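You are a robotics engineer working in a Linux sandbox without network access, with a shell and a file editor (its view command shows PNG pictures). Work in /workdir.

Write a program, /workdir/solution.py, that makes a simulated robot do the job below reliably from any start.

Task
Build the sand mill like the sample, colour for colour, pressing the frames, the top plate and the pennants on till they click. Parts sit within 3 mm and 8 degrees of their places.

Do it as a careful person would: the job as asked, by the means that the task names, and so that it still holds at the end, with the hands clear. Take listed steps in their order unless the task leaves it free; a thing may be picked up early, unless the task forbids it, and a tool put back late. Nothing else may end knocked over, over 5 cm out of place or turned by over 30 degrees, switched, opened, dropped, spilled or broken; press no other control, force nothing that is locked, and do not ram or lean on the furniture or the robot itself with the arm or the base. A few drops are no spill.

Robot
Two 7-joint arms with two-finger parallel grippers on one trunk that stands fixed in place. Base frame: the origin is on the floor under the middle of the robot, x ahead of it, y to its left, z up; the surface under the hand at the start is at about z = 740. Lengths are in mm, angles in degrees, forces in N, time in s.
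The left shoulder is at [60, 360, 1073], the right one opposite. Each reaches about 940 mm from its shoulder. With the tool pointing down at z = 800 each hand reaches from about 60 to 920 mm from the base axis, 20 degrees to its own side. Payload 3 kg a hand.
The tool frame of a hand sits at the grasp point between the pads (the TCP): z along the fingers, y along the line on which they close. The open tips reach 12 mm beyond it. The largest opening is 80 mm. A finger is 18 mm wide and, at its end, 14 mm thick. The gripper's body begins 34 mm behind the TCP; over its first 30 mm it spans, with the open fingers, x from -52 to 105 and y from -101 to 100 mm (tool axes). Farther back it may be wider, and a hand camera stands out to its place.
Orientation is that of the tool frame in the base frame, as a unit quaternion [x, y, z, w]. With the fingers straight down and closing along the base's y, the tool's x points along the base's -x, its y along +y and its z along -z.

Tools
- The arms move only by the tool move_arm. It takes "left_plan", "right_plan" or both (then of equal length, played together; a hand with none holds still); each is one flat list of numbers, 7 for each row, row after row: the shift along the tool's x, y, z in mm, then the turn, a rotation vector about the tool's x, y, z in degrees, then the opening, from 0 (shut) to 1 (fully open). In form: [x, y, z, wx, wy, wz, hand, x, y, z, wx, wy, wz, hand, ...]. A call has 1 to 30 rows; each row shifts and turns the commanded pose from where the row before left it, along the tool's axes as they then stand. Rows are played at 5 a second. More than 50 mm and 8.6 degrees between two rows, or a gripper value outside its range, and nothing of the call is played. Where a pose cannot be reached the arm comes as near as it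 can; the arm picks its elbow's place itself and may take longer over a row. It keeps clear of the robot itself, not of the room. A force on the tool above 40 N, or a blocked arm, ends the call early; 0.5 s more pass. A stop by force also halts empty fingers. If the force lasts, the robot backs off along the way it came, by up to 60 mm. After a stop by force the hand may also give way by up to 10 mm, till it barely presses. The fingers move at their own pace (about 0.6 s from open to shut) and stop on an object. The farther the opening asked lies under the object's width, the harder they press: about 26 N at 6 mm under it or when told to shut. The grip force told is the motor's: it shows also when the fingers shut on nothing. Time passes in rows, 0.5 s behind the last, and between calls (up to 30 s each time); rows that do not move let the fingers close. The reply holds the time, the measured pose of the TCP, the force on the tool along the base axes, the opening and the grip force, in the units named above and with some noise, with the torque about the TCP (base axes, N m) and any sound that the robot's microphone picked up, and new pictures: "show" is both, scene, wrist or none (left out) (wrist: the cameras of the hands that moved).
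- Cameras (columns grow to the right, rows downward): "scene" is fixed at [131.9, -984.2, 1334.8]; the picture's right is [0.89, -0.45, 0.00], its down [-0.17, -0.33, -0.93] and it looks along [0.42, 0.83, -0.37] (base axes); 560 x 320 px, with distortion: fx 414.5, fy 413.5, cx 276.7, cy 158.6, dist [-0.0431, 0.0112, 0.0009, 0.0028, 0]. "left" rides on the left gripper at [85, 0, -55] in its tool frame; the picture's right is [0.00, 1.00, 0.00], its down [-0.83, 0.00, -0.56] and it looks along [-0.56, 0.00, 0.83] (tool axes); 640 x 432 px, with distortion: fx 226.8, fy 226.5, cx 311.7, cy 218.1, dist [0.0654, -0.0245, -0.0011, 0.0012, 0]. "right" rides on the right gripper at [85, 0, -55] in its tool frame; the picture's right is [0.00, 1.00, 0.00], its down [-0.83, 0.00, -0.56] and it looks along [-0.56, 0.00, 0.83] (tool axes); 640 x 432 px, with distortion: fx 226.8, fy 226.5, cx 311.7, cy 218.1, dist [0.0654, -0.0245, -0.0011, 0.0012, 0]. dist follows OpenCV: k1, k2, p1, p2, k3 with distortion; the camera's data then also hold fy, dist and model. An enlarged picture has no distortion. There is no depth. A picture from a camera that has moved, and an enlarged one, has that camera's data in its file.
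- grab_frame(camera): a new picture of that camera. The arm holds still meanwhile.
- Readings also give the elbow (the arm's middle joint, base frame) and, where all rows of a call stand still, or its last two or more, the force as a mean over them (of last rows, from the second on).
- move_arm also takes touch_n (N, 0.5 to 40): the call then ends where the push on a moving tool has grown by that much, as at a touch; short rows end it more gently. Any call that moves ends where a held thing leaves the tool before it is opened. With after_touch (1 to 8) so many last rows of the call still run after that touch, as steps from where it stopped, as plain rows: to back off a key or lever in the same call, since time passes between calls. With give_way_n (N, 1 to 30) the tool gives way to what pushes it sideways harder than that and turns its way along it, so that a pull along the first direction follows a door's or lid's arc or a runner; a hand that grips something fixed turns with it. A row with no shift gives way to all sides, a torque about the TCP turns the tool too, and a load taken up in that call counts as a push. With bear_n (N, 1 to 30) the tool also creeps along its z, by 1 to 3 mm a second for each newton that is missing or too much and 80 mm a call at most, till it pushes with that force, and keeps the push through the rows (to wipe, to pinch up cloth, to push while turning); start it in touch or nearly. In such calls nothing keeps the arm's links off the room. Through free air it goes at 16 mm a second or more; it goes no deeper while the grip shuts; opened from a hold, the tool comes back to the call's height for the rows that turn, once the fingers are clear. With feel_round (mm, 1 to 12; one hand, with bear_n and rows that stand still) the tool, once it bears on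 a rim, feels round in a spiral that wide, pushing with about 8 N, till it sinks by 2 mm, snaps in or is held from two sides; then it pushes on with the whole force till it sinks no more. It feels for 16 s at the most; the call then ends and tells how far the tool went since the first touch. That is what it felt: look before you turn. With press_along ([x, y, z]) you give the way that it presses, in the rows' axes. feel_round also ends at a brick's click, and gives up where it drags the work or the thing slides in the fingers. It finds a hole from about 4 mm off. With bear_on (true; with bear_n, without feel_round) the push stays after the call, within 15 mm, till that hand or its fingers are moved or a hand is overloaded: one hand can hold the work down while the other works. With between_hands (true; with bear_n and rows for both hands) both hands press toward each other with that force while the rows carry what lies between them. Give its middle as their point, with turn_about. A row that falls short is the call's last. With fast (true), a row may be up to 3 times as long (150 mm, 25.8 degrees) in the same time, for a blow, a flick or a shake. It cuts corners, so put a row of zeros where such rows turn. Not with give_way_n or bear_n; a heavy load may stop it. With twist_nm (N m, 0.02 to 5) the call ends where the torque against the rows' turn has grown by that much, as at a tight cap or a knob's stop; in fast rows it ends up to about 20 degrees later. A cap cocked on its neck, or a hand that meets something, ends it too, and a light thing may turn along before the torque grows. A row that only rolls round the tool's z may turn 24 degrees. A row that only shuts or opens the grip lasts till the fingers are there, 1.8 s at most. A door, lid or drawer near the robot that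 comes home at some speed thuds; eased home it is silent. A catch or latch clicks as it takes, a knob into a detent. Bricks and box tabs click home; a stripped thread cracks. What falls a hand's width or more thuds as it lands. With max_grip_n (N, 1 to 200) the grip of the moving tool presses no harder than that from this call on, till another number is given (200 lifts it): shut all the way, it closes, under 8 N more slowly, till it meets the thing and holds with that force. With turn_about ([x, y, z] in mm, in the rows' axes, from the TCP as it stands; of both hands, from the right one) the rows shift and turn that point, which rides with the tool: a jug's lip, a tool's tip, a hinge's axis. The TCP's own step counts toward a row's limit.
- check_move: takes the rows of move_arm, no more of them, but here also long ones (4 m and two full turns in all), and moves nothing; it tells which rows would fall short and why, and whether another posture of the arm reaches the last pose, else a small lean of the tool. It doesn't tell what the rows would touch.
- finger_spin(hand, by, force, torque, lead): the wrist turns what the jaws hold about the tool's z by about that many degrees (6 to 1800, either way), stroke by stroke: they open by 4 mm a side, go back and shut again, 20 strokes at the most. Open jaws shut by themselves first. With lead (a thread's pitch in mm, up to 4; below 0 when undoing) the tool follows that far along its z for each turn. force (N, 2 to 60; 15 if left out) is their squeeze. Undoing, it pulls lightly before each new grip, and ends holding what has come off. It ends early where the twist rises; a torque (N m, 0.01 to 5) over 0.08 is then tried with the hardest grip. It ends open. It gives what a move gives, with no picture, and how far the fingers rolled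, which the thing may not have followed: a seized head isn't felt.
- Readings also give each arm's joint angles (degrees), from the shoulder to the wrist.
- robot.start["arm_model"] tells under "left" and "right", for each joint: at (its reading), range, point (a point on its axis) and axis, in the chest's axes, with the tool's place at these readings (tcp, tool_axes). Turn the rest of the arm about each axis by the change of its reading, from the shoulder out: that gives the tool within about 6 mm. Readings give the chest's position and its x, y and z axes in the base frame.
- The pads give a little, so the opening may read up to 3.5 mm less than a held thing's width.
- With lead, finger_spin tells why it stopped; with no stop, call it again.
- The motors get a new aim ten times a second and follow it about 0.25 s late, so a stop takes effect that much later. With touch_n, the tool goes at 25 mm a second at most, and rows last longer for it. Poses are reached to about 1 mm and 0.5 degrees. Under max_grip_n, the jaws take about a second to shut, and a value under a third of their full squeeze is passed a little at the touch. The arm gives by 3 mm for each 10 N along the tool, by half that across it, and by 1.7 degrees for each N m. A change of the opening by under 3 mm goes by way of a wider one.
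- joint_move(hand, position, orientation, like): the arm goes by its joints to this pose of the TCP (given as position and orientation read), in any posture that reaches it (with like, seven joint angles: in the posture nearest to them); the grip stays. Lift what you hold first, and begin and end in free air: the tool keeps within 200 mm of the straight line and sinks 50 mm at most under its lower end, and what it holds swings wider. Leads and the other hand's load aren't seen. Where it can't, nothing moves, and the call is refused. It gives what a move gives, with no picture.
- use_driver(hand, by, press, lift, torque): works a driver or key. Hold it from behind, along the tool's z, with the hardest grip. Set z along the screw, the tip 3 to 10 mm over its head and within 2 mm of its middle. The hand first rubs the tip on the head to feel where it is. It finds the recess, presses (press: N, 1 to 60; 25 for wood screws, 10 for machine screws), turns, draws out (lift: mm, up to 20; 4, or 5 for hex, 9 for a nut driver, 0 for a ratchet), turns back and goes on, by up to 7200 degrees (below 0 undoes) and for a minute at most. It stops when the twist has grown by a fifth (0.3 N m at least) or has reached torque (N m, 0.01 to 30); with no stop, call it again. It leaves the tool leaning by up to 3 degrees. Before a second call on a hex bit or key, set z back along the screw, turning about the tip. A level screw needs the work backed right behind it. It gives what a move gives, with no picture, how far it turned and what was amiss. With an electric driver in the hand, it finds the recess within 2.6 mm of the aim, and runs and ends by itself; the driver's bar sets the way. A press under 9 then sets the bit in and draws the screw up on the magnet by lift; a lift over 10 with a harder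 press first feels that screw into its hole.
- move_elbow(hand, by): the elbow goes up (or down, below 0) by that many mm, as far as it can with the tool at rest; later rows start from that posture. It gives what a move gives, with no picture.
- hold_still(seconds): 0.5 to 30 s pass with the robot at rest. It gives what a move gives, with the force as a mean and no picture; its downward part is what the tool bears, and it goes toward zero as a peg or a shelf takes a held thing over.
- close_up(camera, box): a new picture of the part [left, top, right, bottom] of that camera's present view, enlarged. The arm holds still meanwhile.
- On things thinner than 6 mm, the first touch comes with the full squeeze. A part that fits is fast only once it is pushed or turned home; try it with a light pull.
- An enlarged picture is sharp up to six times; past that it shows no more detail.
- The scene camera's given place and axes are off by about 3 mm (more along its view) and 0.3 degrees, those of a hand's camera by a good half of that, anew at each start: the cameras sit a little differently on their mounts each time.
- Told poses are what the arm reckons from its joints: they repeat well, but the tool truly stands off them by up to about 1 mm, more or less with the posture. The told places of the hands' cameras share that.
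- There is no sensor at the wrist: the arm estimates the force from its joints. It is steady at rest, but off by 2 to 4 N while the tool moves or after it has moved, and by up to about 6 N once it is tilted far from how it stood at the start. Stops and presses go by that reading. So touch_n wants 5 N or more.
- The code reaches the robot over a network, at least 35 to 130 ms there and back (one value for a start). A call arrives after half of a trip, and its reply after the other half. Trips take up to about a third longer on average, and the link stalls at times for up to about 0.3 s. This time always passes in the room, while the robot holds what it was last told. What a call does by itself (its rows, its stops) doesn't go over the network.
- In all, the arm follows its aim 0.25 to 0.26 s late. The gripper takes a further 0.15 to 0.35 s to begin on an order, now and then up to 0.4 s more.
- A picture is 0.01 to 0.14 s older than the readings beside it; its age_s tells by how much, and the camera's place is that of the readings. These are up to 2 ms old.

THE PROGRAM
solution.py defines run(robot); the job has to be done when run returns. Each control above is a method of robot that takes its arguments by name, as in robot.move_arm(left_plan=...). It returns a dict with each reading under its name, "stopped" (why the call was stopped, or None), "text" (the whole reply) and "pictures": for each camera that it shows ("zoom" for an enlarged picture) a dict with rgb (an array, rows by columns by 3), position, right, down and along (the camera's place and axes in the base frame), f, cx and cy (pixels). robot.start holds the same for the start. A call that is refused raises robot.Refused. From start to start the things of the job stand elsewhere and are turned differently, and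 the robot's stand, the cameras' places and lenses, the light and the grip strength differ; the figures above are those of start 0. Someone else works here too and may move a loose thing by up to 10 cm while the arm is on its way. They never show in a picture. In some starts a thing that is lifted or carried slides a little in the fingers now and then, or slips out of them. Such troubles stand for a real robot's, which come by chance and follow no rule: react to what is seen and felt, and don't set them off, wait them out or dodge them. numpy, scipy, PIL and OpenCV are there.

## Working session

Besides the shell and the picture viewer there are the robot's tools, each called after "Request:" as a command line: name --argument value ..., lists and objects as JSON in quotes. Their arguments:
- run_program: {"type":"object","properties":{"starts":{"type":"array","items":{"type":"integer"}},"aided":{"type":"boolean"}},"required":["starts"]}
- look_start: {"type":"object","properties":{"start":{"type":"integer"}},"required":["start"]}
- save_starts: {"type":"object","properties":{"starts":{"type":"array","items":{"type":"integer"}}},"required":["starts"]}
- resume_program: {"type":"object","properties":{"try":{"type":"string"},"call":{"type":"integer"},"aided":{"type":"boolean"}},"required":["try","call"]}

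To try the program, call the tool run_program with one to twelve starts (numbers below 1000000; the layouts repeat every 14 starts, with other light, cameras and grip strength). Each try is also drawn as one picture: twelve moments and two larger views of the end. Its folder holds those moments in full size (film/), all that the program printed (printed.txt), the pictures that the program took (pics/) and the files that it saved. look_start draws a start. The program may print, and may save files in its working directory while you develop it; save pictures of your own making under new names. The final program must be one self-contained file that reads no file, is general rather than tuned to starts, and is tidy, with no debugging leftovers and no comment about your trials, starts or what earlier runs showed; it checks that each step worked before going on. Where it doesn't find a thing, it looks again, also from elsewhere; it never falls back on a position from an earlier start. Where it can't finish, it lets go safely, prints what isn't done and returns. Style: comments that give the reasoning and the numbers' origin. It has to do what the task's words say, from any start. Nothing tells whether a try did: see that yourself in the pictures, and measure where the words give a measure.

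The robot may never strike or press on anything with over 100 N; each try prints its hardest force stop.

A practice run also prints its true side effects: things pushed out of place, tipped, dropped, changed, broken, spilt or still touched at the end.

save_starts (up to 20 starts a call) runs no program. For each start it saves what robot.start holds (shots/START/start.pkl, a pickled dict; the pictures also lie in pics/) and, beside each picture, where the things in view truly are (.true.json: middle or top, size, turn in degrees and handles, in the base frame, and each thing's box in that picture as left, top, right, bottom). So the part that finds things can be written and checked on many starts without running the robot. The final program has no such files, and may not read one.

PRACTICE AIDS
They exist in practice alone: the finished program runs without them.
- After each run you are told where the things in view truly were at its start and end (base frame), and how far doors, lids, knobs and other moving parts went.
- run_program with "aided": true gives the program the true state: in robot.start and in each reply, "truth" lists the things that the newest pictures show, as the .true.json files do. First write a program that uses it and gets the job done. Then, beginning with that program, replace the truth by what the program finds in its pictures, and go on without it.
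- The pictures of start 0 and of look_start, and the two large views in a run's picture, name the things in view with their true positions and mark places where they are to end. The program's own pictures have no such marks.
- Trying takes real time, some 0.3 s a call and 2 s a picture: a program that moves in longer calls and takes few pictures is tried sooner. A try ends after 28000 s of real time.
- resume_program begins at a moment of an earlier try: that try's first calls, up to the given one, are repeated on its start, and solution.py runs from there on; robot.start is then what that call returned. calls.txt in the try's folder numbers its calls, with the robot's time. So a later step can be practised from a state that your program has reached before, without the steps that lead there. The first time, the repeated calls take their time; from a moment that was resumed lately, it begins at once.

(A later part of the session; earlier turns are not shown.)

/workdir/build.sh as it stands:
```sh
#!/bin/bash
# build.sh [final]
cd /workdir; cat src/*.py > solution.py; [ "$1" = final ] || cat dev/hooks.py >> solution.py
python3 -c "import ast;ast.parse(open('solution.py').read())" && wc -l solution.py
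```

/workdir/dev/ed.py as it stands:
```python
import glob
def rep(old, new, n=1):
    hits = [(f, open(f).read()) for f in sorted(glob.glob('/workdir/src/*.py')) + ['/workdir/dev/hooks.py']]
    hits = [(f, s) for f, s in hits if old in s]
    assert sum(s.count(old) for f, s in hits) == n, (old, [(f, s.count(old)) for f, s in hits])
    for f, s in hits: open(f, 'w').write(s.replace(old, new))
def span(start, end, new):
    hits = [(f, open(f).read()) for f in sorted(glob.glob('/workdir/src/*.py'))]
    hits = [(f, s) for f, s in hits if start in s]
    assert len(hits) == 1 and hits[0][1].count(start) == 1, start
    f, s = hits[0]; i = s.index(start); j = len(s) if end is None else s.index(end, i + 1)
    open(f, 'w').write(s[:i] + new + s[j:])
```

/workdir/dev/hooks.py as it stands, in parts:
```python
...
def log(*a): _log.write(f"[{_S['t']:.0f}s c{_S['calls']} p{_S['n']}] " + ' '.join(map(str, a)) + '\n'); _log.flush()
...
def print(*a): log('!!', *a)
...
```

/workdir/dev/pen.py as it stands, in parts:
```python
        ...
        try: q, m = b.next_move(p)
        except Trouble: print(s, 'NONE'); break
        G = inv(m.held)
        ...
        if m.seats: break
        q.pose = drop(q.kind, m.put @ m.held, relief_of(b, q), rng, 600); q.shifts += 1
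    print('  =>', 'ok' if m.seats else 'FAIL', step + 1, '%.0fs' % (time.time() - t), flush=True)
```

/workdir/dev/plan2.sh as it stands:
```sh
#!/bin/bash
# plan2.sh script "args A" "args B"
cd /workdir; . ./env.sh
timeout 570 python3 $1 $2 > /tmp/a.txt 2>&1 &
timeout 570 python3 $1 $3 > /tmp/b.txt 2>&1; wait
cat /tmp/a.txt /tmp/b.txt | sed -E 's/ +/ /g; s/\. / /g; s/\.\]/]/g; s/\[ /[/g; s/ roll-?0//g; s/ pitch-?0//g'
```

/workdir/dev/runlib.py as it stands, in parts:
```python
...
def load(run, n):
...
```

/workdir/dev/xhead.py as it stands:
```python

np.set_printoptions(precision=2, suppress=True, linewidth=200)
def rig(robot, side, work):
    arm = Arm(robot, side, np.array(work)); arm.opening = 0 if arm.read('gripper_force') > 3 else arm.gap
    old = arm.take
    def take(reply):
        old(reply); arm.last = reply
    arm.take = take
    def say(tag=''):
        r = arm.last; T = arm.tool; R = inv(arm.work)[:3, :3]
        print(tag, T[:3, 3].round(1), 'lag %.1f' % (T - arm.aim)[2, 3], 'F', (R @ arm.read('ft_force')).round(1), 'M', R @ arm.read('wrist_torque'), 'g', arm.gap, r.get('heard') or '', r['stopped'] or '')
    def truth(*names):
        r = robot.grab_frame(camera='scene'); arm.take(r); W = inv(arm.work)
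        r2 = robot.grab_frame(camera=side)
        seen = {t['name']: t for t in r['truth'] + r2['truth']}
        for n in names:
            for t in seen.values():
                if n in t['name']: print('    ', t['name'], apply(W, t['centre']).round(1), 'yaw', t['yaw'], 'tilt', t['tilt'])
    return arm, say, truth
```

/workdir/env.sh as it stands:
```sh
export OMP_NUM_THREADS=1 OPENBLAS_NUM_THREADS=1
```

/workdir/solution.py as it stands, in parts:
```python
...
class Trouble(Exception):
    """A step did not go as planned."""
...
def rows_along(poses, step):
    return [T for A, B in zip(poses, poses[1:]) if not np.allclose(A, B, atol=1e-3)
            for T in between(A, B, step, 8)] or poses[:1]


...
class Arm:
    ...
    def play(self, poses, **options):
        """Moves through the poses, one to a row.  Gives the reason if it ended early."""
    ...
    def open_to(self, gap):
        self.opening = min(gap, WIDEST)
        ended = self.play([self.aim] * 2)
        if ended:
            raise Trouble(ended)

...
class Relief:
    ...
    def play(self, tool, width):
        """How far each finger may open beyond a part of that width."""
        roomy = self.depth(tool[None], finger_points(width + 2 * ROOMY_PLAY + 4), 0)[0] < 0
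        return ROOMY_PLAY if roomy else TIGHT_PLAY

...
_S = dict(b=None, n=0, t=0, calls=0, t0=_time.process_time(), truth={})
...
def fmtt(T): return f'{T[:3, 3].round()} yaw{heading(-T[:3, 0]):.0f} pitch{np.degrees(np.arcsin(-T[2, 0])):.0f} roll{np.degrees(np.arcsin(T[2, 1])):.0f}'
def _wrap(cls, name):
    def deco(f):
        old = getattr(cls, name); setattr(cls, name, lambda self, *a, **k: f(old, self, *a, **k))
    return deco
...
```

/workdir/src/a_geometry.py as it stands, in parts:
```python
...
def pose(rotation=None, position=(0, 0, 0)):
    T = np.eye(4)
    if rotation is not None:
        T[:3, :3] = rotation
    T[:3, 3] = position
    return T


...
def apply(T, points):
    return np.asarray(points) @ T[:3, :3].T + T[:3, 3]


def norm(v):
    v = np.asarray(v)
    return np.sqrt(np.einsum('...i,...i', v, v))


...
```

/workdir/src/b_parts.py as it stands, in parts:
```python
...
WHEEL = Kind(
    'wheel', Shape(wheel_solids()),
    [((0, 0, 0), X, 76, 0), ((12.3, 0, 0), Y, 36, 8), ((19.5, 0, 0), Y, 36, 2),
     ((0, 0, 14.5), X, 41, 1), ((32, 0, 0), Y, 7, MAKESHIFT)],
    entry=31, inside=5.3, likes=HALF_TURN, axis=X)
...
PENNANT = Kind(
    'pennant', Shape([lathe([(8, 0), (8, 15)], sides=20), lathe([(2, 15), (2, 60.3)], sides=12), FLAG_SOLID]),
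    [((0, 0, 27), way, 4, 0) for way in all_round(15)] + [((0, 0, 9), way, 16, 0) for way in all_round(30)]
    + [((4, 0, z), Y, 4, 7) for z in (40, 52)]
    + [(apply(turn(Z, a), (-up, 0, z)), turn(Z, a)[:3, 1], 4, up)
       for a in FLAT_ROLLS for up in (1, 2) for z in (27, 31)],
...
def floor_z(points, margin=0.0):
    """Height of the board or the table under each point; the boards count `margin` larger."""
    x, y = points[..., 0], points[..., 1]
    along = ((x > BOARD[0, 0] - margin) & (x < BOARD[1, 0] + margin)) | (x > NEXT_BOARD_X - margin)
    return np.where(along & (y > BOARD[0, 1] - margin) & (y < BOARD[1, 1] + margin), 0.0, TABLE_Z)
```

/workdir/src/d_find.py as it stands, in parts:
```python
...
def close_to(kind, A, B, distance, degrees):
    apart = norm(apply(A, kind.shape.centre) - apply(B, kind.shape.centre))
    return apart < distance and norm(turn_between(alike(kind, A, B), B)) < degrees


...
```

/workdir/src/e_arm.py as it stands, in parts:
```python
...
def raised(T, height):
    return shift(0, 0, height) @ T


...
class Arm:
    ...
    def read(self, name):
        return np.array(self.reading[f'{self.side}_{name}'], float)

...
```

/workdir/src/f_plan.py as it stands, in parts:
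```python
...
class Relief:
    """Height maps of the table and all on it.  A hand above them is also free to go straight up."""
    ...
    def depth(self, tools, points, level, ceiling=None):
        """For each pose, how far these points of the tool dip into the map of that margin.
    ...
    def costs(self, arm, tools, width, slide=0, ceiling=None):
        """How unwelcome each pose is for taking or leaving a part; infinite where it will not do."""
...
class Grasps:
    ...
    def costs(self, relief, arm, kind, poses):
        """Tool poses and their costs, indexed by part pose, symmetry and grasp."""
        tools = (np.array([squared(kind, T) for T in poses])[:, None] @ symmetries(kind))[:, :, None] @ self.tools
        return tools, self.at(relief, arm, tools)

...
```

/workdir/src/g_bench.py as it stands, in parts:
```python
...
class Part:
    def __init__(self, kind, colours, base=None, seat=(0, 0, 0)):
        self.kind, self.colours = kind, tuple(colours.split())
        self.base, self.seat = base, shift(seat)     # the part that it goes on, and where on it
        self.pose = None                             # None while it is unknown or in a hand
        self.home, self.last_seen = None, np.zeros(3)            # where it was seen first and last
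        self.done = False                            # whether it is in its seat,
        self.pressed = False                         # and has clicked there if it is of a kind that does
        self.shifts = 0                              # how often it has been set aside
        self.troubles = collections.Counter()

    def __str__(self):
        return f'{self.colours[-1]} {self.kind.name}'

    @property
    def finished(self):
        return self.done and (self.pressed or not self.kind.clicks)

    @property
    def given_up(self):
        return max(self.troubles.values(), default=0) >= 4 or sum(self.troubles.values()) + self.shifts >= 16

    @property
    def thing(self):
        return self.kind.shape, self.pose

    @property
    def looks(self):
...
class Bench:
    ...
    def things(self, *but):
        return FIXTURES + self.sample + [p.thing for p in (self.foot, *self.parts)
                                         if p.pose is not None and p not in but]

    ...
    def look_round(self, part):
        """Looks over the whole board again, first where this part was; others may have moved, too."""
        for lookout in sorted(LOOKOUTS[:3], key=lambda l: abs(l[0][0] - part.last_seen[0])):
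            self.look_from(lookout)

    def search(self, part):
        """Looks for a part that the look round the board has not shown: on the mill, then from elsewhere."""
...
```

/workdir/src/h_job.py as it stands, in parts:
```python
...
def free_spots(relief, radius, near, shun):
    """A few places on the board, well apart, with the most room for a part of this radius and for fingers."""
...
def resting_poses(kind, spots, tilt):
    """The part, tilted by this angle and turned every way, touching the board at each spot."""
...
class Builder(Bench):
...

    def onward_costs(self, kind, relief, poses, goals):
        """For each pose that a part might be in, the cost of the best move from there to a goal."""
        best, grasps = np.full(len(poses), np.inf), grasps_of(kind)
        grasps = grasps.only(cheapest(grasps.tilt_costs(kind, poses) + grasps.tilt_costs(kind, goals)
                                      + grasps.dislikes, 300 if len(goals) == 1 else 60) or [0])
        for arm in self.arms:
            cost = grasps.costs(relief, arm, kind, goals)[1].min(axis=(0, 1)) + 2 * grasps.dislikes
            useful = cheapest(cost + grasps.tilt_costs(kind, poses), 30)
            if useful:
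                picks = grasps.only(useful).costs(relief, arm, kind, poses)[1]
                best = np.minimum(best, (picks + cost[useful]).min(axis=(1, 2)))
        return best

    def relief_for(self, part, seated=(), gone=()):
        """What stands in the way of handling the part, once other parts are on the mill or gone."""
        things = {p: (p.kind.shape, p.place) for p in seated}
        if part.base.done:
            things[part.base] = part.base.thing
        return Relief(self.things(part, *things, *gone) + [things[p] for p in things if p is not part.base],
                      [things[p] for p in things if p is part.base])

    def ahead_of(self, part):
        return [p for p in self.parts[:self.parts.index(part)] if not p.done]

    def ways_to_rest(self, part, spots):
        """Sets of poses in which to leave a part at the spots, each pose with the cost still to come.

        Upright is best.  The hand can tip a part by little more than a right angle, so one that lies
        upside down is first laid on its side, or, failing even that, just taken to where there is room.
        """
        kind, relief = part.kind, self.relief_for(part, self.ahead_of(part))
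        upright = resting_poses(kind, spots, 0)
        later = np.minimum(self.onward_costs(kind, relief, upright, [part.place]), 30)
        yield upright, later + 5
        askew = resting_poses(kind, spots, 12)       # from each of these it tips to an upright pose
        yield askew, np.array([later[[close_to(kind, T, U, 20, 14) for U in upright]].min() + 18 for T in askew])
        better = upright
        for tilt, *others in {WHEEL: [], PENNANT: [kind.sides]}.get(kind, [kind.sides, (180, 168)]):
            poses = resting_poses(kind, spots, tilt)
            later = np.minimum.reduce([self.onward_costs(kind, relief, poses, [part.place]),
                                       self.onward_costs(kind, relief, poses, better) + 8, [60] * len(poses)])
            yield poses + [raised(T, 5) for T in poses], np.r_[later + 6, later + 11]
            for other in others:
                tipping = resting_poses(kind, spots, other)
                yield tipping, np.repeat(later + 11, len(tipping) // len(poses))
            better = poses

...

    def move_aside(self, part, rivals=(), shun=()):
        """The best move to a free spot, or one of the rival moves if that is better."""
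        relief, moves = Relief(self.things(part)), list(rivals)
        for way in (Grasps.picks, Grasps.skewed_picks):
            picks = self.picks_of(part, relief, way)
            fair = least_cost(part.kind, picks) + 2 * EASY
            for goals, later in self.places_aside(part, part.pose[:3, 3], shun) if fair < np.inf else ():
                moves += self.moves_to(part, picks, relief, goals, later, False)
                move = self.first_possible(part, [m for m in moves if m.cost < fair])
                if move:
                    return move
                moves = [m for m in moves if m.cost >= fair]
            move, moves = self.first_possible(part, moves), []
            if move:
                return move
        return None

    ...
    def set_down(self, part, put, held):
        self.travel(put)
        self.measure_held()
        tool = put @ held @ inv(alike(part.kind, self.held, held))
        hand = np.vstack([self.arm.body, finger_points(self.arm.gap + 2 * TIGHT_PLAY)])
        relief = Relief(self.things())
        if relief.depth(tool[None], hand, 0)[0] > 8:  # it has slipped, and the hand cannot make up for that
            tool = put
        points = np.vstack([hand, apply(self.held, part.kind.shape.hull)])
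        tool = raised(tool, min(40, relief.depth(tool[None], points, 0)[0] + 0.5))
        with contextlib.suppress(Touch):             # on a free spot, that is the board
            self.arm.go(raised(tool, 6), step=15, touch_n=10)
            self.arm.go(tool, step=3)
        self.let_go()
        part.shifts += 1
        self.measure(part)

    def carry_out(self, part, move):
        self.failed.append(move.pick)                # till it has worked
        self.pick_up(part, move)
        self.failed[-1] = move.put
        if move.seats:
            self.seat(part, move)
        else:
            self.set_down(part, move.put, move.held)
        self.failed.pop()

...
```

```bash
cd /workdir && . ./env.sh && sed -i "s/except Trouble: print(s, 'NONE'); break/except Trouble: print(s, 'NONE'); m = None; break/; s/'ok' if m.seats else/'ok' if m and m.seats else/" dev/pen.py && dev/plan2.sh dev/pen.py "3 30 0 1 2 3 4 5 6 7 8 9 10" "4 30 0 1 8 8 8 9 9 10 10 6" > /tmp/o.txt; python3 - <<'EOF'
import re
t=open('/tmp/o.txt').read()
for blk in re.split(r'\n(?=\d+ L )', t):
    m=re.search(r'=> (\w+) (\d+)',blk)
    if not m or m[1]!='ok' or int(m[2])>3: print(blk)
    else: print(blk.split('\n')[0], m[2], end='; ')
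EOF
```

```text
0 L 11 0 white pan 1; 1 L 2 4 red frame
 at [52 -104 29] z[0 0 -10] y-0: red pennant aside r c18 w4 s0 g[-2 1 30] [58 110 33] yaw-136 pitch-30 -> [131 -84 33] yaw30 pitch-30 tilt 0
 at [52 -104 29] z[0 0 -10] y-0: aside r c23 w70 s0 g[0 -0 10] [52 -105 52] yaw117 pitch1 -> [23 -80 52] yaw150 tilt 180
 at [23 -80 29] z[0 0 -10] y0: aside r c22 w70 s0 g[0 -0 24] [23 -80 38] yaw150 -> [23 -80 38] yaw150 tilt 180
 at [23 -80 29] z[0 0 -10] y0: aside r c22 w70 s0 g[0 -0 10] [23 -80 52] yaw150 -> [23 -80 52] yaw150 tilt 180
 at [23 -80 29] z[0 0 -10] y0: aside r c22 w70 s0 g[0 -0 24] [23 -80 38] yaw150 -> [23 -80 38] yaw150 tilt 180
 at [23 -80 29] z[0 0 -10] y0: aside r c22 w70 s0 g[0 -0 10] [23 -80 52] yaw150 -> [23 -80 52] yaw150 tilt 180
 at [23 -80 29] z[0 0 -10] y0: aside r c22 w70 s0 g[0 -0 24] [23 -80 38] yaw150 -> [23 -80 38] yaw150 tilt 180
 => FAIL 7 43s
2 L 5 5 pink wheel 2; 3 L 1 4 red frame 2; 4 L 9 1 purple pail 2; 5 L 4 1 purple pail 3; 6 L 1 7 orange wheel 1; 7 L 6 2 blue frame 2; 8 L 12 4 red frame 1; 9 L 5 2 blue frame 1; 10 L 7 6 green frame 3; 11 L 10 10 green sieve 2; 12 L 6 4 red frame 1; 13 L 1 0 white pan
 at [98 -104 23] z[-5 -8 -5] y0: purple pail aside l c7 w32 s0 g[-0 0 22] [49 -68 27] yaw-3 pitch10 roll3 -> [-260 -50 26] yaw30 pitch10 tilt 0
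 at [98 -104 23] z[-5 -8 -5] y0: red frame aside r c11 w12 s0 g[29 0 44] [4 92 47] yaw103 pitch10 -> [-140 49 47] yaw120 pitch10 tilt 0
 at [98 -104 23] z[-5 -8 -5] y0: aside l c27 w50 s0 g[4 0 20] [92 -116 24] yaw59 pitch27 -> [1 -98 29] yaw30 tilt 90
 at [11 -92 22] z[-9 -5 0] y0: SEAT r c15 w50 s0 g[-2 0 18] [-0 -99 26] yaw-150 pitch-60 -> [-18 -0 25] yaw180 pitch30 tilt 0
 => ok 4 12s
14 L 3 0 white pan
 at [33 -101 8] z[0 0 -10] y0: aside l c28 w50 s0 g[0 0 5] [33 -101 15] yaw26 -> [23 -92 15] yaw0 tilt 180
 at [23 -92 8] z[0 0 -10] y0: aside l c27 w50 s0 g[-0 0 5] [23 -92 14] yaw0 -> [23 -92 15] yaw-0 tilt 180
 at [23 -92 8] z[0 0 -10] y0: aside l c27 w50 s0 g[0 0 5] [23 -92 14] yaw0 -> [23 -92 15] yaw0 tilt 180
 at [23 -92 8] z[0 0 -10] y0: aside l c27 w50 s0 g[-0 0 5] [23 -92 14] yaw0 -> [23 -92 15] yaw-0 tilt 180
 at [23 -92 8] z[0 0 -10] y0: aside l c27 w50 s0 g[0 0 5] [23 -92 14] yaw0 -> [23 -92 15] yaw0 tilt 180
 at [23 -92 8] z[0 0 -10] y0: aside l c27 w50 s0 g[-0 0 5] [23 -92 14] yaw0 -> [23 -92 15] yaw-0 tilt 180
 at [23 -92 8] z[0 0 -10] y0: aside l c27 w50 s0 g[0 0 5] [23 -92 14] yaw0 -> [23 -92 15] yaw0 tilt 180
 => FAIL 7 39s
15 L 5 10 green sieve 1; 16 L 4 2 blue frame 1; 17 L 4 9 yellow hopper 2; 18 L 12 0 white pan 2; 19 L 12 8 white top plate 1; 20 L 7 6 green frame
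 at [-22 -113 23] z[-0 2 -10] y0: red pennant aside l c45 w4 s10 g[-0 0 27] [63 97 27] yaw110 pitch-15 roll-19 -> [-130 95 30] yaw90 pitch-10 tilt 0
 at [-22 -113 23] z[-0 2 -10] y0: aside l c24 w48 s0 g[29 0 10] [-17 -145 39] yaw-82 pitch-2 -> [-243 57 51] yaw-120 pitch10 tilt 180
 at [-229 82 29] z[0 0 -10] y0: aside l c21 w70 s0 g[0 0 10] [-228 82 51] yaw-30 pitch-10 -> [-228 82 51] yaw-30 pitch-10 tilt 180
 at [-229 82 29] z[0 0 -10] y0: aside l c21 w70 s0 g[0 0 10] [-228 82 51] yaw-30 pitch-10 -> [-228 82 51] yaw-30 pitch-10 tilt 180
 at [-229 82 29] z[0 0 -10] y0: aside l c21 w70 s0 g[0 0 10] [-228 82 51] yaw-30 pitch-10 -> [-228 82 51] yaw-30 pitch-10 tilt 180
 at [-229 82 29] z[0 0 -10] y0: aside l c21 w70 s0 g[0 0 10] [-228 82 51] yaw-30 pitch-10 -> [-228 82 51] yaw-30 pitch-10 tilt 180
 at [-229 82 29] z[0 0 -10] y0: aside l c21 w70 s0 g[0 0 10] [-228 82 51] yaw-30 pitch-10 -> [-228 82 51] yaw-30 pitch-10 tilt 180
 => FAIL 7 41s
21 L 9 9 yellow hopper 1; 22 L 2 6 green frame 2; 23 L 8 1 purple pail 1; 24 L 3 0 white pan 3; 25 L 9 2 blue frame 3; 26 L 1 7 orange wheel 2; 27 L 2 7 orange wheel 1; 28 L 8 8 white top plate 1; 29 L 0 4 red frame
 at [74 -109 29] z[0 -0 -10] y0: aside r c22 w70 s0 g[0 0 10] [74 -109 52] yaw75 -> [23 -80 52] yaw150 tilt 180
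 at [23 -80 29] z[0 0 -10] y0: aside r c21 w70 s0 g[0 -0 10] [23 -80 52] yaw150 -> [23 -80 52] yaw150 tilt 180
 at [23 -80 29] z[0 0 -10] y0: aside r c21 w70 s0 g[0 -0 10] [23 -80 52] yaw150 -> [23 -80 52] yaw150 tilt 180
 at [23 -80 29] z[0 0 -10] y0: aside r c21 w70 s0 g[0 -0 10] [23 -80 52] yaw150 -> [23 -80 52] yaw150 tilt 180
 at [23 -80 29] z[0 0 -10] y0: aside r c21 w70 s0 g[0 -0 10] [23 -80 52] yaw150 -> [23 -80 52] yaw150 tilt 180
 at [23 -80 29] z[0 0 -10] y0: aside r c21 w70 s0 g[0 -0 10] [23 -80 52] yaw150 -> [23 -80 52] yaw150 tilt 180
 at [23 -80 29] z[0 0 -10] y0: aside r c21 w70 s0 g[0 -0 10] [23 -80 52] yaw150 -> [23 -80 52] yaw150 tilt 180
 => FAIL 7 38s
0 L 10 6 green frame 2; 1 L 1 1 purple pail 1; 2 L 0 8 white top plate
 at [-7 -105 3] z[0 1 -10] y0: aside l c23 w48 s0 g[10 0 3] [-6 -97 14] yaw84 pitch7 roll1 -> [-127 -58 19] yaw90 tilt 180
 at [-127 -68 9] z[-0 -0 -10] y0: aside l c21 w48 s0 g[0 0 3] [-127 -68 19] yaw90 -> [-127 -68 19] yaw90 tilt 180
 at [-127 -68 9] z[-0 -0 -10] y0: aside l c21 w48 s0 g[0 0 3] [-127 -68 19] yaw90 -> [-127 -68 19] yaw90 tilt 180
 at [-127 -68 9] z[-0 -0 -10] y0: aside l c21 w48 s0 g[0 0 3] [-127 -68 19] yaw90 -> [-127 -68 19] yaw90 tilt 180
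 at [-127 -68 9] z[-0 -0 -10] y0: aside l c21 w48 s0 g[0 0 3] [-127 -68 19] yaw90 -> [-127 -68 19] yaw90 tilt 180
 at [-127 -68 9] z[-0 -0 -10] y0: aside l c21 w48 s0 g[0 0 3] [-127 -68 19] yaw90 -> [-127 -68 19] yaw90 tilt 180
 at [-127 -68 9] z[-0 -0 -10] y0: aside l c21 w48 s0 g[0 0 3] [-127 -68 19] yaw90 -> [-127 -68 19] yaw90 tilt 180
 => FAIL 7 29s
3 L 5 10 green sieve 1; 4 L 5 8 white top plate 1; 5 L 7 8 white top plate
 at [35 -99 9] z[-0 3 -9] y3: red pennant aside l c185 w4 s34 g[-5 1 30] [39 90 33] yaw118 pitch-10 -> [-120 -74 33] yaw75 pitch-10 tilt 0
 at [35 -99 9] z[-0 3 -9] y3: aside l c37 w48 s0 g[45 0 -0] [-10 -110 20] yaw1 pitch19 roll20 -> [-227 70 22] yaw-0 pitch20 tilt 180
 at [-181 70 9] z[-0 0 -10] y0: aside l c21 w48 s0 g[0 0 3] [-181 70 19] yaw0 -> [-181 70 19] yaw0 tilt 180
 at [-181 70 9] z[-0 0 -10] y0: aside l c21 w48 s0 g[0 0 3] [-181 70 19] yaw0 -> [-181 70 19] yaw0 tilt 180
 at [-181 70 9] z[-0 0 -10] y0: aside l c21 w48 s0 g[0 0 3] [-181 70 19] yaw0 -> [-181 70 19] yaw0 tilt 180
 at [-181 72 9] z[0 2 -10] y2: aside r c27 w48 s0 g[0 0 3] [-181 71 18] yaw180 roll1 -> [-181 70 19] yaw180 tilt 180
 at [-181 70 9] z[-0 0 -10] y0: aside r c21 w48 s0 g[0 0 3] [-181 70 19] yaw180 -> [-181 70 19] yaw180 tilt 180
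 => FAIL 7 38s
6 L 1 10 green sieve 2; 7 L 2 10 green sieve 2; 8 L 12 0 white pan 1; 9 L 8 9 yellow hopper 2; 10 L 6 1 purple pail 2; 11 L 0 9 yellow hopper 1; 12 L 10 0 white pan 1; 13 L 0 6 green frame 1; 14 L 2 8 white top plate
 at [-58 -84 9] z[1 -3 -10] y-3: aside l c28 w48 s0 g[10 0 3] [-68 -87 18] yaw31 pitch9 roll-3 -> [-192 70 18] yaw-0 pitch10 tilt 180
 at [-181 70 9] z[-0 0 -10] y0: aside l c22 w48 s0 g[0 0 3] [-182 70 18] yaw0 pitch10 -> [-182 70 18] yaw-0 pitch10 tilt 180
 at [-180 69 9] z[-0 -3 -10] y3: aside l c27 w48 s0 g[0 0 3] [-181 71 18] yaw3 pitch9 roll-3 -> [-182 70 18] yaw-0 pitch10 tilt 180
 at [-181 70 9] z[-0 0 -10] y0: aside l c22 w48 s0 g[0 0 3] [-182 70 18] yaw0 pitch10 -> [-182 70 18] yaw-0 pitch10 tilt 180
 at [-181 70 9] z[-0 0 -10] y0: aside l c22 w48 s0 g[0 0 3] [-182 70 18] yaw0 pitch10 -> [-182 70 18] yaw-0 pitch10 tilt 180
 at [-181 70 9] z[-0 0 -10] y0: aside l c22 w48 s0 g[0 0 3] [-182 70 18] yaw0 pitch10 -> [-182 70 18] yaw-0 pitch10 tilt 180
 at [-181 70 9] z[-0 0 -10] y0: aside l c22 w48 s0 g[0 0 3] [-182 70 18] yaw0 pitch10 -> [-182 70 18] yaw-0 pitch10 tilt 180
 => FAIL 7 43s
15 L 3 0 white pan 2; 16 L 10 10 green sieve 2; 17 L 2 1 purple pail 2; 18 L 7 0 white pan 1; 19 L 12 8 white top plate
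 at [-121 -110 3] z[0 1 -10] y-1: aside l c26 w48 s0 g[0 0 -0] [-121 -112 16] yaw118 pitch7 roll-4 -> [-127 -68 22] yaw90 tilt 180
 at [-127 -68 9] z[0 0 -10] y0: aside l c21 w48 s0 g[0 0 3] [-127 -68 19] yaw90 -> [-127 -68 19] yaw90 tilt 180
 at [-127 -68 9] z[0 0 -10] y0: aside l c21 w48 s0 g[0 0 3] [-127 -68 19] yaw90 -> [-127 -68 19] yaw90 tilt 180
 at [-126 -69 9] z[3 -0 -10] y-3: aside l c26 w48 s0 g[0 0 3] [-128 -69 18] yaw91 pitch-1 roll-2 -> [-127 -68 19] yaw90 tilt 180
 at [-127 -68 9] z[0 0 -10] y0: aside l c21 w48 s0 g[0 0 3] [-127 -68 19] yaw90 -> [-127 -68 19] yaw90 tilt 180
 at [-127 -68 9] z[0 0 -10] y0: aside l c21 w48 s0 g[0 0 3] [-127 -68 19] yaw90 -> [-127 -68 19] yaw90 tilt 180
 at [-127 -68 9] z[0 0 -10] y0: aside l c21 w48 s0 g[0 0 3] [-127 -68 19] yaw90 -> [-127 -68 19] yaw90 tilt 180
 => FAIL 7 30s
20 L 6 9 yellow hopper 1; 21 L 10 10 green sieve 1; 22 L 6 6 green frame 3; 23 L 12 0 white pan 1; 24 L 0 9 yellow hopper 1; 25 L 1 9 yellow hopper 2; 26 L 6 8 white top plate 2; 27 L 9 1 purple pail 2; 28 L 0 1 purple pail 1; 29 L 0 9 yellow hopper 1; 
```

```bash
cd /workdir && . ./env.sh && grep -n -A14 "^def close_to\|^def alike" src/*.py | cut -d- -f3- | head -50; grep -n "shifts" src/*.py; python3 - <<'EOF'
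exec(open('dev/ed.py').read())
rep('''    def onward_costs(self, kind, relief, poses, goals):
        """For each pose that a part might be in, the cost of the best move from there to a goal."""''',
'''    def onward_costs(self, kind, relief, poses, goals, later=0):
        """For each pose that a part might be in, the cost of the best move to a goal and of all after it."""''')
rep('''            cost = grasps.costs(relief, arm, kind, goals)[1].min(axis=(0, 1)) + 2 * grasps.dislikes
''', '''            cost = grasps.costs(relief, arm, kind, goals)[1] + np.reshape(later, (-1, 1, 1))
            cost = cost.min(axis=(0, 1)) + 2 * grasps.dislikes
''')
span('''        kind, relief = part.kind, self.relief_for(part, self.ahead_of(part))
        upright = resting_poses''', '''    def move_aside(''', '''        kind, relief, now = part.kind, self.relief_for(part, self.ahead_of(part)), Relief(self.things(part))

        def free(poses, later):
            """Those in which it is wholly on the board and clear of other things."""
            poses = np.array(poses)
            clear = ((now.depth(poses, kind.shape.points[::5], 1) < 1)
                     & [floor_z(apply(T, kind.shape.hull)).min() == 0 for T in poses])
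            return poses[clear], np.array(later)[clear]

        upright = resting_poses(kind, spots, 0)
        later = 5 + np.minimum(self.onward_costs(kind, relief, upright, [part.place]), 30)
        better = free(upright, later)
        yield better
        askew = resting_poses(kind, spots, 12)       # from each of these it tips to an upright pose
        yield free(askew, [later[[close_to(kind, T, U, 20, 14) for U in upright]].min() + 13 for T in askew])
        for tilt, *others in {WHEEL: [], PENNANT: [kind.sides]}.get(kind, [kind.sides, (180, 168)]):
            poses = resting_poses(kind, spots, tilt)
            later = 6 + np.minimum(self.onward_costs(kind, relief, poses, [part.place]), later.min() + 55)
            if len(better[0]):
                later = np.minimum(later, 6 + self.onward_costs(kind, relief, poses, *better))
            yield free(poses + [raised(T, 5) for T in poses], np.r_[later, later + 5])
            for other in others:
                tipping = resting_poses(kind, spots, other)
                yield free(tipping, np.repeat(later + 5, len(tipping) // len(poses)))
            better = free(poses, later)

    def places_aside(self, part, near, shun=()):
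        """The ways to rest near a point.  So that it does not go round in circles, those cost more
        from which the part has had to be shifted before."""
        kind, been = part.kind, part.shifted_from + [part.pose] * (part.pose is not None)
        spots = free_spots(Relief(self.things(part)), kind.shape.radius, near, shun)
        if part.home is not None and not shun and (part.pose is None or norm(part.pose[:2, 3] - part.home) > 40):
            spots.append(part.home)
        for poses, later in self.ways_to_rest(part, spots):
            if len(poses):
                yield poses, later + [20 * sum(close_to(kind, T, U, 30, 25) for U in been) for T in poses]

''')
rep("self.shifts = 0                              # how often it has been set aside", "self.shifted_from = []                       # the poses from which it was taken only to be set aside")
rep('''    @property
    def given_up(self):''', '''    @property
    def shifts(self):
        return len(self.shifted_from)

    @property
    def given_up(self):''')
rep('''        part.shifts += 1
''', '')
rep('''            self.set_down(part, move.put, move.held)
''', '''            part.shifted_from.append(move.pick @ move.held)
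            self.set_down(part, move.put, move.held)
''')
EOF
./build.sh; sed -i 's/q.shifts += 1/q.shifted_from.append(m.pick @ m.held)/' dev/pen.py
cat > dev/pensum.py <<'EOF'
import re,sys
t=open('/tmp/o.txt').read(); n=int(sys.argv[1]); ok=[]
for blk in re.split(r'\n(?=\d+ L )', t):
    m=re.search(r'=> (\w+) (\d+)',blk)
    if not m or m[1]!='ok' or int(m[2])>n: print(blk)
    else: ok.append(blk.split('\n')[0].split()[-1]+m[2])
print(*ok)
EOF
dev/plan2.sh dev/pen.py "3 30 0 1 2 3 4 5 6 7 8 9 10" "4 30 0 1 8 8 8 9 9 10 10 6" > /tmp/o.txt; python3 dev/pensum.py 4
```

```text
src/d_find.py:35:def alike(kind, T, reference):
    """Of the poses in which the part looks the same as in T, the one nearest to the reference."""
    options = [T @ L for L in kind.likes]
    if kind.axis is not None:
        axis = reference[:3, :3] @ kind.axis
        options = [pose((swing(axis, P[:3, :3] @ kind.axis) @ reference)[:3, :3], T[:3, 3])
                   for P in options]
    return min(options, key=lambda P: norm(turn_between(reference, P)))


src/d_find.py:45:def close_to(kind, A, B, distance, degrees):
    apart = norm(apply(A, kind.shape.centre) - apply(B, kind.shape.centre))
    return apart < distance and norm(turn_between(alike(kind, A, B), B)) < degrees


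def gap_below(kind, T):
    """How far the part is above the board or the table (below zero: sunk into them)."""
    points = apply(T, kind.shape.points)
    return float((points[:, 2] - floor_z(points, -2)).min())


def lean_of(kind, T):
    return abs(90 - angle(T[:3, 0], Z)) if kind is WHEEL else angle(T[:3, 2], Z)


src/c_vision.py:12:# In light that is too much for the camera its red tops out first, which shifts and dulls the warm colours.
src/g_bench.py:25:        self.shifts = 0                              # how often it has been set aside
src/g_bench.py:37:        return max(self.troubles.values(), default=0) >= 4 or sum(self.troubles.values()) + self.shifts >= 16
src/h_job.py:182:            if part in ahead and other.shifts < 2 and norm(other.pose[:2, 3] - (TOWER_X, 0)) < 220:
src/h_job.py:211:            move = other.shifts < 2 and self.move_aside(other, shun=[part.pose[:3, 3], other.pose[:3, 3]])
src/h_job.py:224:        mover, move = part, self.first_possible(part, [m for m in moves if m.cost < 10 + 10 * part.shifts])
src/h_job.py:459:        part.shifts += 1
2498 solution.py
24 L 5 6 green frame
 at [60 -91 29] z[0 0 -10] y-0: red pennant aside r c66 w16 s0 g[-0 -0 15] [51 91 19] yaw-136 pitch-3 roll-2 -> [204 -75 19] yaw95 pitch39 roll-6 tilt 12
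 at [60 -91 29] z[0 0 -10] y-0: aside l c45 w70 s0 g[0 -0 10] [60 -91 52] yaw88 -> [-181 76 52] yaw90 tilt 180
 at [-181 76 29] z[-0 0 -10] y0: aside l c75 w70 s0 g[0 -0 10] [-181 76 52] yaw90 -> [-181 76 52] yaw60 tilt 180
 at [-181 76 29] z[-0 0 -10] y0: aside r c43 w12 s0 g[29 15 30] [-165 46 30] yaw-120 pitch-50 -> [-180 47 47] yaw180 pitch40 tilt 90
 at [-181 76 24] z[-10 0 -0] y10: SEAT l c9 w70 s0 g[0 0 43] [-197 76 27] yaw-0 pitch40 -> [-21 -3 173] yaw-90 pitch-50 tilt 0
 => ok 5 45s
2 L 0 8 white top plate
 at [-7 -105 3] z[0 1 -10] y0: aside l c76 w48 s0 g[10 0 3] [-6 -97 14] yaw84 pitch7 roll1 -> [-118 -63 19] yaw30 tilt 180
 at [-127 -68 9] z[0 0 -10] y0: aside l c74 w48 s0 g[0 0 3] [-127 -68 19] yaw30 -> [-127 -68 19] yaw90 tilt 180
 at [-127 -68 9] z[0 0 -10] y0: aside r c74 w48 s0 g[0 0 3] [-127 -70 18] yaw90 pitch40 -> [-23 -88 56] yaw-120 pitch-50 tilt 90
 at [-19 -80 54] z[5 9 0] y0: aside l c17 w48 s0 g[44 0 3] [-22 -85 102] yaw60 -> [-127 -62 102] yaw-90 tilt 90
 at [-127 -68 54] z[-0 -10 0] y0: SEAT r c8 w48 s0 g[0 0 3] [-127 -65 56] yaw-90 pitch-50 -> [-19 -0 186] yaw180 pitch40 tilt 0
 => ok 5 19s
10 L 11 8 white top plate
 at [0 -96 5] z[1 1 -10] y0: aside l c77 w48 s0 g[10 0 3] [-7 -104 14] yaw-134 pitch-5 -> [-127 -78 19] yaw-90 tilt 180
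 at [-127 -68 9] z[-0 -0 -10] y0: aside l c74 w48 s0 g[0 0 3] [-127 -68 19] yaw90 -> [-127 -68 19] yaw30 tilt 180
 at [-127 -68 9] z[0 0 -10] y0: aside l c74 w48 s0 g[0 0 3] [-128 -68 18] yaw30 pitch10 -> [-182 70 18] yaw30 pitch10 tilt 180
 at [-181 70 9] z[0 0 -10] y0: aside l c74 w48 s0 g[0 0 3] [-183 69 18] yaw30 pitch30 -> [-11 -85 56] yaw-30 pitch-60 tilt 90
 at [-19 -80 54] z[-9 5 0] y0: aside l c26 w48 s0 g[44 0 3] [-12 -84 101] yaw-30 pitch-30 -> [-173 70 106] yaw-0 pitch-30 tilt 90
 at [-181 70 54] z[-10 0 0] y0: SEAT l c8 w48 s0 g[0 0 9] [-184 70 56] yaw180 pitch-50 -> [-23 0 192] yaw-0 pitch40 tilt 0
 => ok 6 30s
22 L 2 8 white top plate
 at [79 -104 8] z[-0 3 -9] y-3: aside r c79 w48 s0 g[25 0 3] [54 -111 17] yaw-175 pitch-10 roll-20 -> [-149 -81 18] yaw-150 pitch-10 tilt 180
 at [-127 -68 9] z[0 0 -10] y0: aside l c75 w48 s0 g[0 0 3] [-128 -68 18] yaw30 pitch10 -> [-182 70 18] yaw30 pitch10 tilt 180
 at [-181 70 9] z[0 0 -10] y0: aside l c74 w48 s0 g[0 0 3] [-183 69 18] yaw30 pitch30 -> [-11 -85 56] yaw-30 pitch-60 tilt 90
 at [-19 -80 54] z[-9 5 0] y0: aside l c26 w48 s0 g[44 0 3] [-12 -84 101] yaw-30 pitch-30 -> [-173 70 106] yaw-0 pitch-30 tilt 90
 at [-181 70 54] z[-10 0 0] y0: SEAT l c8 w48 s0 g[0 0 9] [-184 70 56] yaw180 pitch-50 -> [-23 0 192] yaw-0 pitch40 tilt 0
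 => ok 5 45s
29 L 4 8 white top plate
 at [11 -81 24] z[-3 9 0] y-10: NONE
 => FAIL 1 7s

pan1 frame3 frame1 frame1 sieve2 sieve2 frame2 hopper2 wheel1 wheel1 plate2 wheel1 plate1 wheel3 pan1 pan3 wheel1 hopper1 wheel1 frame2 wheel2 hopper2 hopper2 wheel1 frame1 plate4 frame1 wheel1 wheel1 frame2 pail1 plate4 pail2 hopper1 pan1 hopper2 pail2 pan2 hopper2 pan2 plate3 frame3 plate2 pan3 sieve2 plate1 plate2 sieve1 pail2 pan1 plate3 frame2 pail2 pail2 hopper2
```

```bash
cd /workdir && . ./env.sh && python3 - <<'EOF'
exec(open('dev/ed.py').read())
rep("+ grasps.dislikes, 300 if len(goals) == 1 else 60) or [0])", "+ grasps.dislikes, 300 if len(goals) == 1 else 120) or [0])")
EOF
cat > /tmp/body.py <<'EOF'
def body(b):
    b.parts[11].pose = None; b.parts[11].last_seen = np.array([100., -50, 0]); b.look_round(b.parts[11])
EOF
dev/rbuild.sh 044_start208 98 left /tmp/body.py; sed -n '470,489p' runs/043_start208/calls.txt | tr '\n' ';'
```

```text
470 585.6 s move_arm;471 587.3 s hold_still;472 588.5 s move_arm;473 590.1 s move_arm;474 593.4 s move_arm;475 594.6 s move_elbow;476 597.8 s move_arm;477 599.3 s move_arm;478 599.4 s close_up;479 601.1 s close_up;480 605.7 s move_arm;481 605.8 s close_up;482 607.9 s move_arm;483 608.0 s close_up;484 610.1 s move_arm;485 610.2 s close_up;486 610.3 s close_up;487 610.5 s close_up;488 614.4 s check_move;489 617.9 s move_arm;
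```

Request:
resume_program --try "043_start208" --call 487 --aided true

```text
start 208: the program ran to its end; ended at 860 s after 170 calls; force stops 0; side effects: none; picture: runs/045_start208/film.png
truly, at the start (base frame, mm): white catch pan middle [599.0, 62.0, 760.0], turned 13.0 degrees; purple pail middle [601.0, -69.0, 766.0], turned -3.0 degrees; yellow mill wheel middle [717.0, 308.0, 770.0], turned -90.0 degrees; pink mill wheel middle [611.0, 319.0, 770.0], turned -114.0 degrees; orange mill wheel middle [717.0, 208.0, 770.0], turned -90.0 degrees; yellow hopper middle [690.0, -152.0, 773.0], turned -90.0 degrees; green sieve middle [670.0, -79.0, 760.0], turned -3.0 degrees; blue frame middle [802.0, 156.0, 781.0], turned 72.0 degrees; red frame middle [861.0, 58.0, 778.0], turned 107.0 degrees; green frame middle [809.0, 333.0, 781.0], turned 79.0 degrees; white top plate middle [629.0, 201.0, 761.0], turned -6.0 degrees; red pennant middle [698.0, -16.0, 782.0], turned 167.0 degrees; red pennant middle [617.0, -228.0, 763.0], turned 140.0 degrees; sample mill middle [793.0, -111.0, 878.0], turned -90.0 degrees; paddle wheel axle middle [675.0, -309.0, 770.0], turned -90.0 degrees; teal mill foot middle [715.0, 79.0, 767.0], turned -90.0 degrees
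truly, at the end (base frame, mm): white catch pan middle [715.0, 99.0, 765.0], turned 90.0 degrees; purple pail middle [716.0, 36.0, 771.0], turned -2.0 degrees; yellow mill wheel middle [715.0, 99.0, 805.0], turned -90.0 degrees; pink mill wheel middle [716.0, 99.0, 857.0], turned -89.0 degrees; orange mill wheel middle [716.0, 101.0, 909.0], turned -89.0 degrees; yellow hopper middle [716.0, 101.0, 952.0], turned -90.0 degrees; green sieve middle [716.0, 101.0, 974.0], turned 0.0 degrees; blue frame middle [715.0, 100.0, 805.0], turned 90.0 degrees; red frame middle [715.0, 100.0, 857.0], turned 91.0 degrees; green frame middle [715.0, 100.0, 909.0], turned 91.0 degrees; white top plate middle [715.0, 100.0, 941.0], turned -89.0 degrees; red pennant middle [716.0, 49.0, 973.0], turned -86.0 degrees; red pennant middle [715.0, 137.0, 973.0], turned -90.0 degrees
```

```bash
cd /workdir && cat > dev/l.sh <<'EOF'
#!/bin/bash
# l.sh RUN [pattern]
grep -E "${2:-MOVE|!!|measure|held d|CRASH|Error|STOP}" /workdir/runs/$1*/log.txt | sed -E 's/ +/ /g; s/\. / /g; s/\.\]/]/g; s/\[ /[/g; s/ roll-?0//g; s/ pitch-?0//g' | cut -c1-170
EOF
chmod +x dev/l.sh; dev/l.sh 045
```

```text
[622s c8 p4] MOVE red pennant ASIDE left cost 39.8 w4 s0 [121 -56 14] yaw-60 pitch-3 roll-1 -> [-128 -83 15] yaw90 pitch-4
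[636s c13 p5] measure red pennant [133.8 -77.2 10.4] y-148.9 t96.9 moved[-0.7 1.8 0.6] s0.75 err[0 0.2 1.2]
[643s c19 p6] held d [0.3 0.2 0.2] [0.1 -0.1 -0.4] gap 2.5 s0.68 err[-0.4 0.2 0.4]
[652s c23 p7] held d [0.2 -0.2 0.3] [-0.1 -0.1 0.6] gap 2.8 s0.76 err[0.3 -1 1 ]
[658s c28 p8] measure red pennant [-127.4 -56.4 9.8] y1.2 t96.7 moved[-0.2 -0.3 -0.9] s0.87 err[0.1 -1 0.5]
[668s c32 p8] MOVE red pennant ASIDE right cost 23.0 w4 s0 [-127 -91 16] yaw-90 pitch-57 -> [144 -71 33] yaw-174 pitch40
[679s c38 p9] measure red pennant [-127.4 -56 10.6] y1.5 t98.3 moved[-0.1 0.4 0.9] s0.75 err[0.1 -0.5 0.6]
[687s c44 p10] held d [-0 -0.3 -0 ] [0.4 -0 -0.3] gap 2.7 s0.57 err[-0.2 0.6 -0.6]
[699s c51 p11] held d [0 -0 0.1] [0.1 -0 -0.1] gap 2.7 s0.60 err[-0.1 -0.3 -0.3]
[706s c56 p12] measure red pennant [134 -72.6 -0.2] y-78.1 t0.0 moved[-1 -0 -1] s0.76 err[1.8 -0.1 -0 ]
[706s c57 p12] MOVE red pennant seat right cost 0.8 w4 s0 [134 -73 30] yaw102 pitch10 -> [24 0 220] yaw179 pitch10
[712s c61 p13] measure red pennant [133.5 -73.3 0 ] y-79.6 t0.0 moved[-0.4 -0.6 0.2] s0.85 err[1.2 -0.8 0.2]
[720s c67 p14] held d [0.1 0 0.1] [0 0.1 -0 ] gap 3.4 s0.65 err[0.1 0 -0.3]
[725s c70 p15] held d [0.2 -0.1 0.2] [-0 0.1 0 ] gap 3.4 s0.71 err[1 -0.1 -1.4]
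[765s c101 p17] MOVE red pennant ASIDE right cost 27.3 w4 s0 [328 -100 20] yaw-173 pitch-1 roll-20 -> [-121 -86 53] yaw-90 pitch-70
[771s c104 p18] measure red pennant [279.7 -96.8 -5.3] y-128.1 t70.9 moved[-0.3 0.6 -0.9] s0.89 err[-0.4 -0.5 -0.5]
[778s c110 p19] held d [0 0 0] [1.5 -0 -0.4] gap 2.7 s0.81 err[-0 0.4 -0.4]
[792s c116 p20] held d [0.6 -1.9 1.4] [0.6 0.1 1.6] gap 2.7 s0.92 err[-0.1 -0.8 0.9]
[797s c121 p21] measure red pennant [-119.3 -76.5 0.1] y-91.5 t0.0 moved[2 2.5 -1.3] s0.93 err[-0 -0.2 0.2]
[809s c127 p21] MOVE red pennant seat left cost 2.3 w4 s0 [-119 -76 31] yaw73 -> [-65 1 220] yaw165
[815s c130 p22] measure red pennant [-120.1 -77 0.1] y-91.5 t0.0 moved[-0.8 -0.5 0.1] s0.88 err[-0.8 -0.7 0.3]
[822s c136 p23] held d [0.2 0.1 0.3] [0 0 0] gap 3.4 s0.84 err[-0.6 -0.5 0.1]
[828s c139 p24] held d [0.1 0 0.1] [-0 0.1 0 ] gap 3.4 s0.82 err[0.5 -0.4 -0.7]
[860s c170 p29] !! The sand mill is built.
```

```bash
cd /workdir && sed -n 184,275p src/e_arm.py; cat dev/xbuild.sh
```

```text
    def short_at(self, poses):
        """Asks the robot about a run of poses; gives the index of the first that it cannot reach."""
        rows = plan_rows([self.aim] + poses[:30], self.opening)
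        try:
            text = self.robot.check_move(**{f'{self.side}_plan': rows})['text']
        except self.robot.Refused:
            return None
        short = re.search(r'fall short: row (\d+)', text)
        return int(short[1]) - 1 if short else None

    # Moving

    def take(self, reply):
        self.reading.update(reply)
        self.heard += str(reply.get('heard') or '')

    def play(self, poses, **options):
        """Moves through the poses, one to a row.  Gives the reason if it ended early."""
        for k in range(0, len(poses), 30):
            rows = plan_rows([self.aim] + poses[k:k + 30], self.opening)
            reply = self.robot.move_arm(**{f'{self.side}_plan': rows}, **options)
            self.take(reply)
            if reply['stopped'] or 'out of reach' in reply['text']:
                self.aim = self.tool
                return reply['stopped'] or 'out of reach'
            self.aim = poses[k:k + 30][-1]
        return None

    def go(self, *poses, step=40, **options):
        """Moves through free air, easing into the last pose."""
        rows = rows_along([self.aim, *poses], step)
        rows[-1:] = between(([self.aim] + rows)[-2], rows[-1], 20, 4)
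        ended = self.play(rows, **options)
        if ended:
            raise (Touch if 'force' in ended else Trouble)(ended)
        self.aim = self.tool                         # so that small errors do not add up

    def nudge(self, *vector):
        """Shifts the aim while in touch with something; the arm then acts as a spring."""
        ended = self.play([shift(*vector) @ self.aim])
        if ended:
            raise Trouble(ended)

    def open_to(self, gap):
        self.opening = min(gap, WIDEST)
        ended = self.play([self.aim] * 2)
        if ended:
            raise Trouble(ended)

    def raise_elbow(self):
        """The elbow drifts aside from move to move, but the room for the arm is reckoned with it on top."""
        outward = apply(self.work @ self.tool, -WRIST_BACK * Z) - self.shoulder_in_base
        if abs((self.read('elbow') - self.shoulder_in_base) @ unit(np.cross(outward, Z))) > 55:
            self.take(self.robot.move_elbow(hand=self.side, by=200))
            self.aim = self.tool

    def follow(self, route, step=45):
        """Goes along a route in stages, so short that the elbow cannot drift to the wall in one.

        It drifts by up to 15 mm a row, or 45 mm with the wrist nearly straight.
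        """
        rows = rows_along([self.aim, *route], step)
        while rows:
            room = WALL_Y - ELBOW_REACH - apply(inv(self.work), self.read('elbow'))[1]
            count = int(np.clip(room / np.interp(self.read('joint angles')[5], (20, 60), (45, 15)), 1, 12))
            self.go(*rows[:count], step=48)
            self.raise_elbow()
            rows = rows[count:]

    def unwind(self):
        """Frees a flipped wrist: straight up, then by the joints to the rest pose."""
        self.play(between(self.tool, raised(self.tool, (self.rest - self.tool)[2, 3]), 40, 8))
        rest = self.work @ self.rest
        try:
            self.take(self.robot.joint_move(hand=self.side, position=rest[:3, 3].tolist(), like=self.easy_joints,
                                            orientation=Rotation.from_matrix(rest[:3, :3]).as_quat().tolist()))
        except self.robot.Refused:
            raise Trouble('the wrist is locked') from None
        self.aim = self.tool

    def wait(self, seconds):
        self.take(self.robot.hold_still(seconds=seconds))

    # Looking

    def look(self, points):
        """An enlarged picture of the part of the camera's view in which these points lie."""
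        tool = self.tool
        seen = apply(inv(tool @ self.mount), points)
        flat = np.clip(seen[:, :2] / np.maximum(seen[:, 2:], 10), -1.4, 1.4)
        k1, k2 = self.lens.get('dist', (0, 0))[:2]
#!/bin/bash
# xbuild.sh RUN experiment.py
cd /workdir; . ./env.sh
cat src/a_*.py src/b_*.py src/c_*.py src/d_*.py > solution.py
sed -e "s/self.lens = .*/self.lens = None/" -e "s/model = robot.start\['arm_model'\]\[side\]/return/" src/e_arm.py >> solution.py
cat dev/xhead.py >> solution.py
python3 -c "import pickle;print('WORK =', pickle.load(open('runs/$1/joints.pkl','rb'))[-1][1].tolist())" >> solution.py
cat $2 >> solution.py
```

```bash
cd /workdir && cat > dev/stress.py <<'EOF'

# ---- practice only: let go of parts on the way ----
_R = dict(rng=None, fresh=False, had=collections.Counter())
@_wrap(Builder, 'pick_up')
def _(old, self, part, move):
    old(self, part, move); _R['fresh'] = True
@_wrap(Arm, 'follow')
def _(old, self, route, step=45):
    b = _S['b']
    if _R['rng'] is None: _R['rng'] = np.random.default_rng(int(self.lens['f'] * 1000))
    fresh, _R['fresh'] = _R['fresh'], False
    if b.load and fresh and not _R['had'][b.load] and _R['rng'].random() < _P.get(b.load.kind, 0.25):
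        _R['had'][b.load] += 1
        rows = rows_along([self.aim, *route], step); k = _R['rng'].integers(len(rows))
        if k: old(self, rows[:k], 48)
        log('DROP', b.load, fmtt(self.tool))
        self.opening = min(80, self.gap + 6); self.play(rows[k:k + 3] + [rows[k:k + 3][-1]] * 3)
        self.play([raised(self.tool, 20), raised(self.tool, 40)]); self.open_to(0)
        raise Trouble('practice drop')
    return old(self, route, step)
EOF
./build.sh; cat dev/stress.py >> solution.py; echo "_P = {PENNANT: .45, PLATE: .5, HOPPER: .5, SIEVE: .5, PAN: .4, PAIL: .4}" >> solution.py
```

```text
2498 solution.py
```

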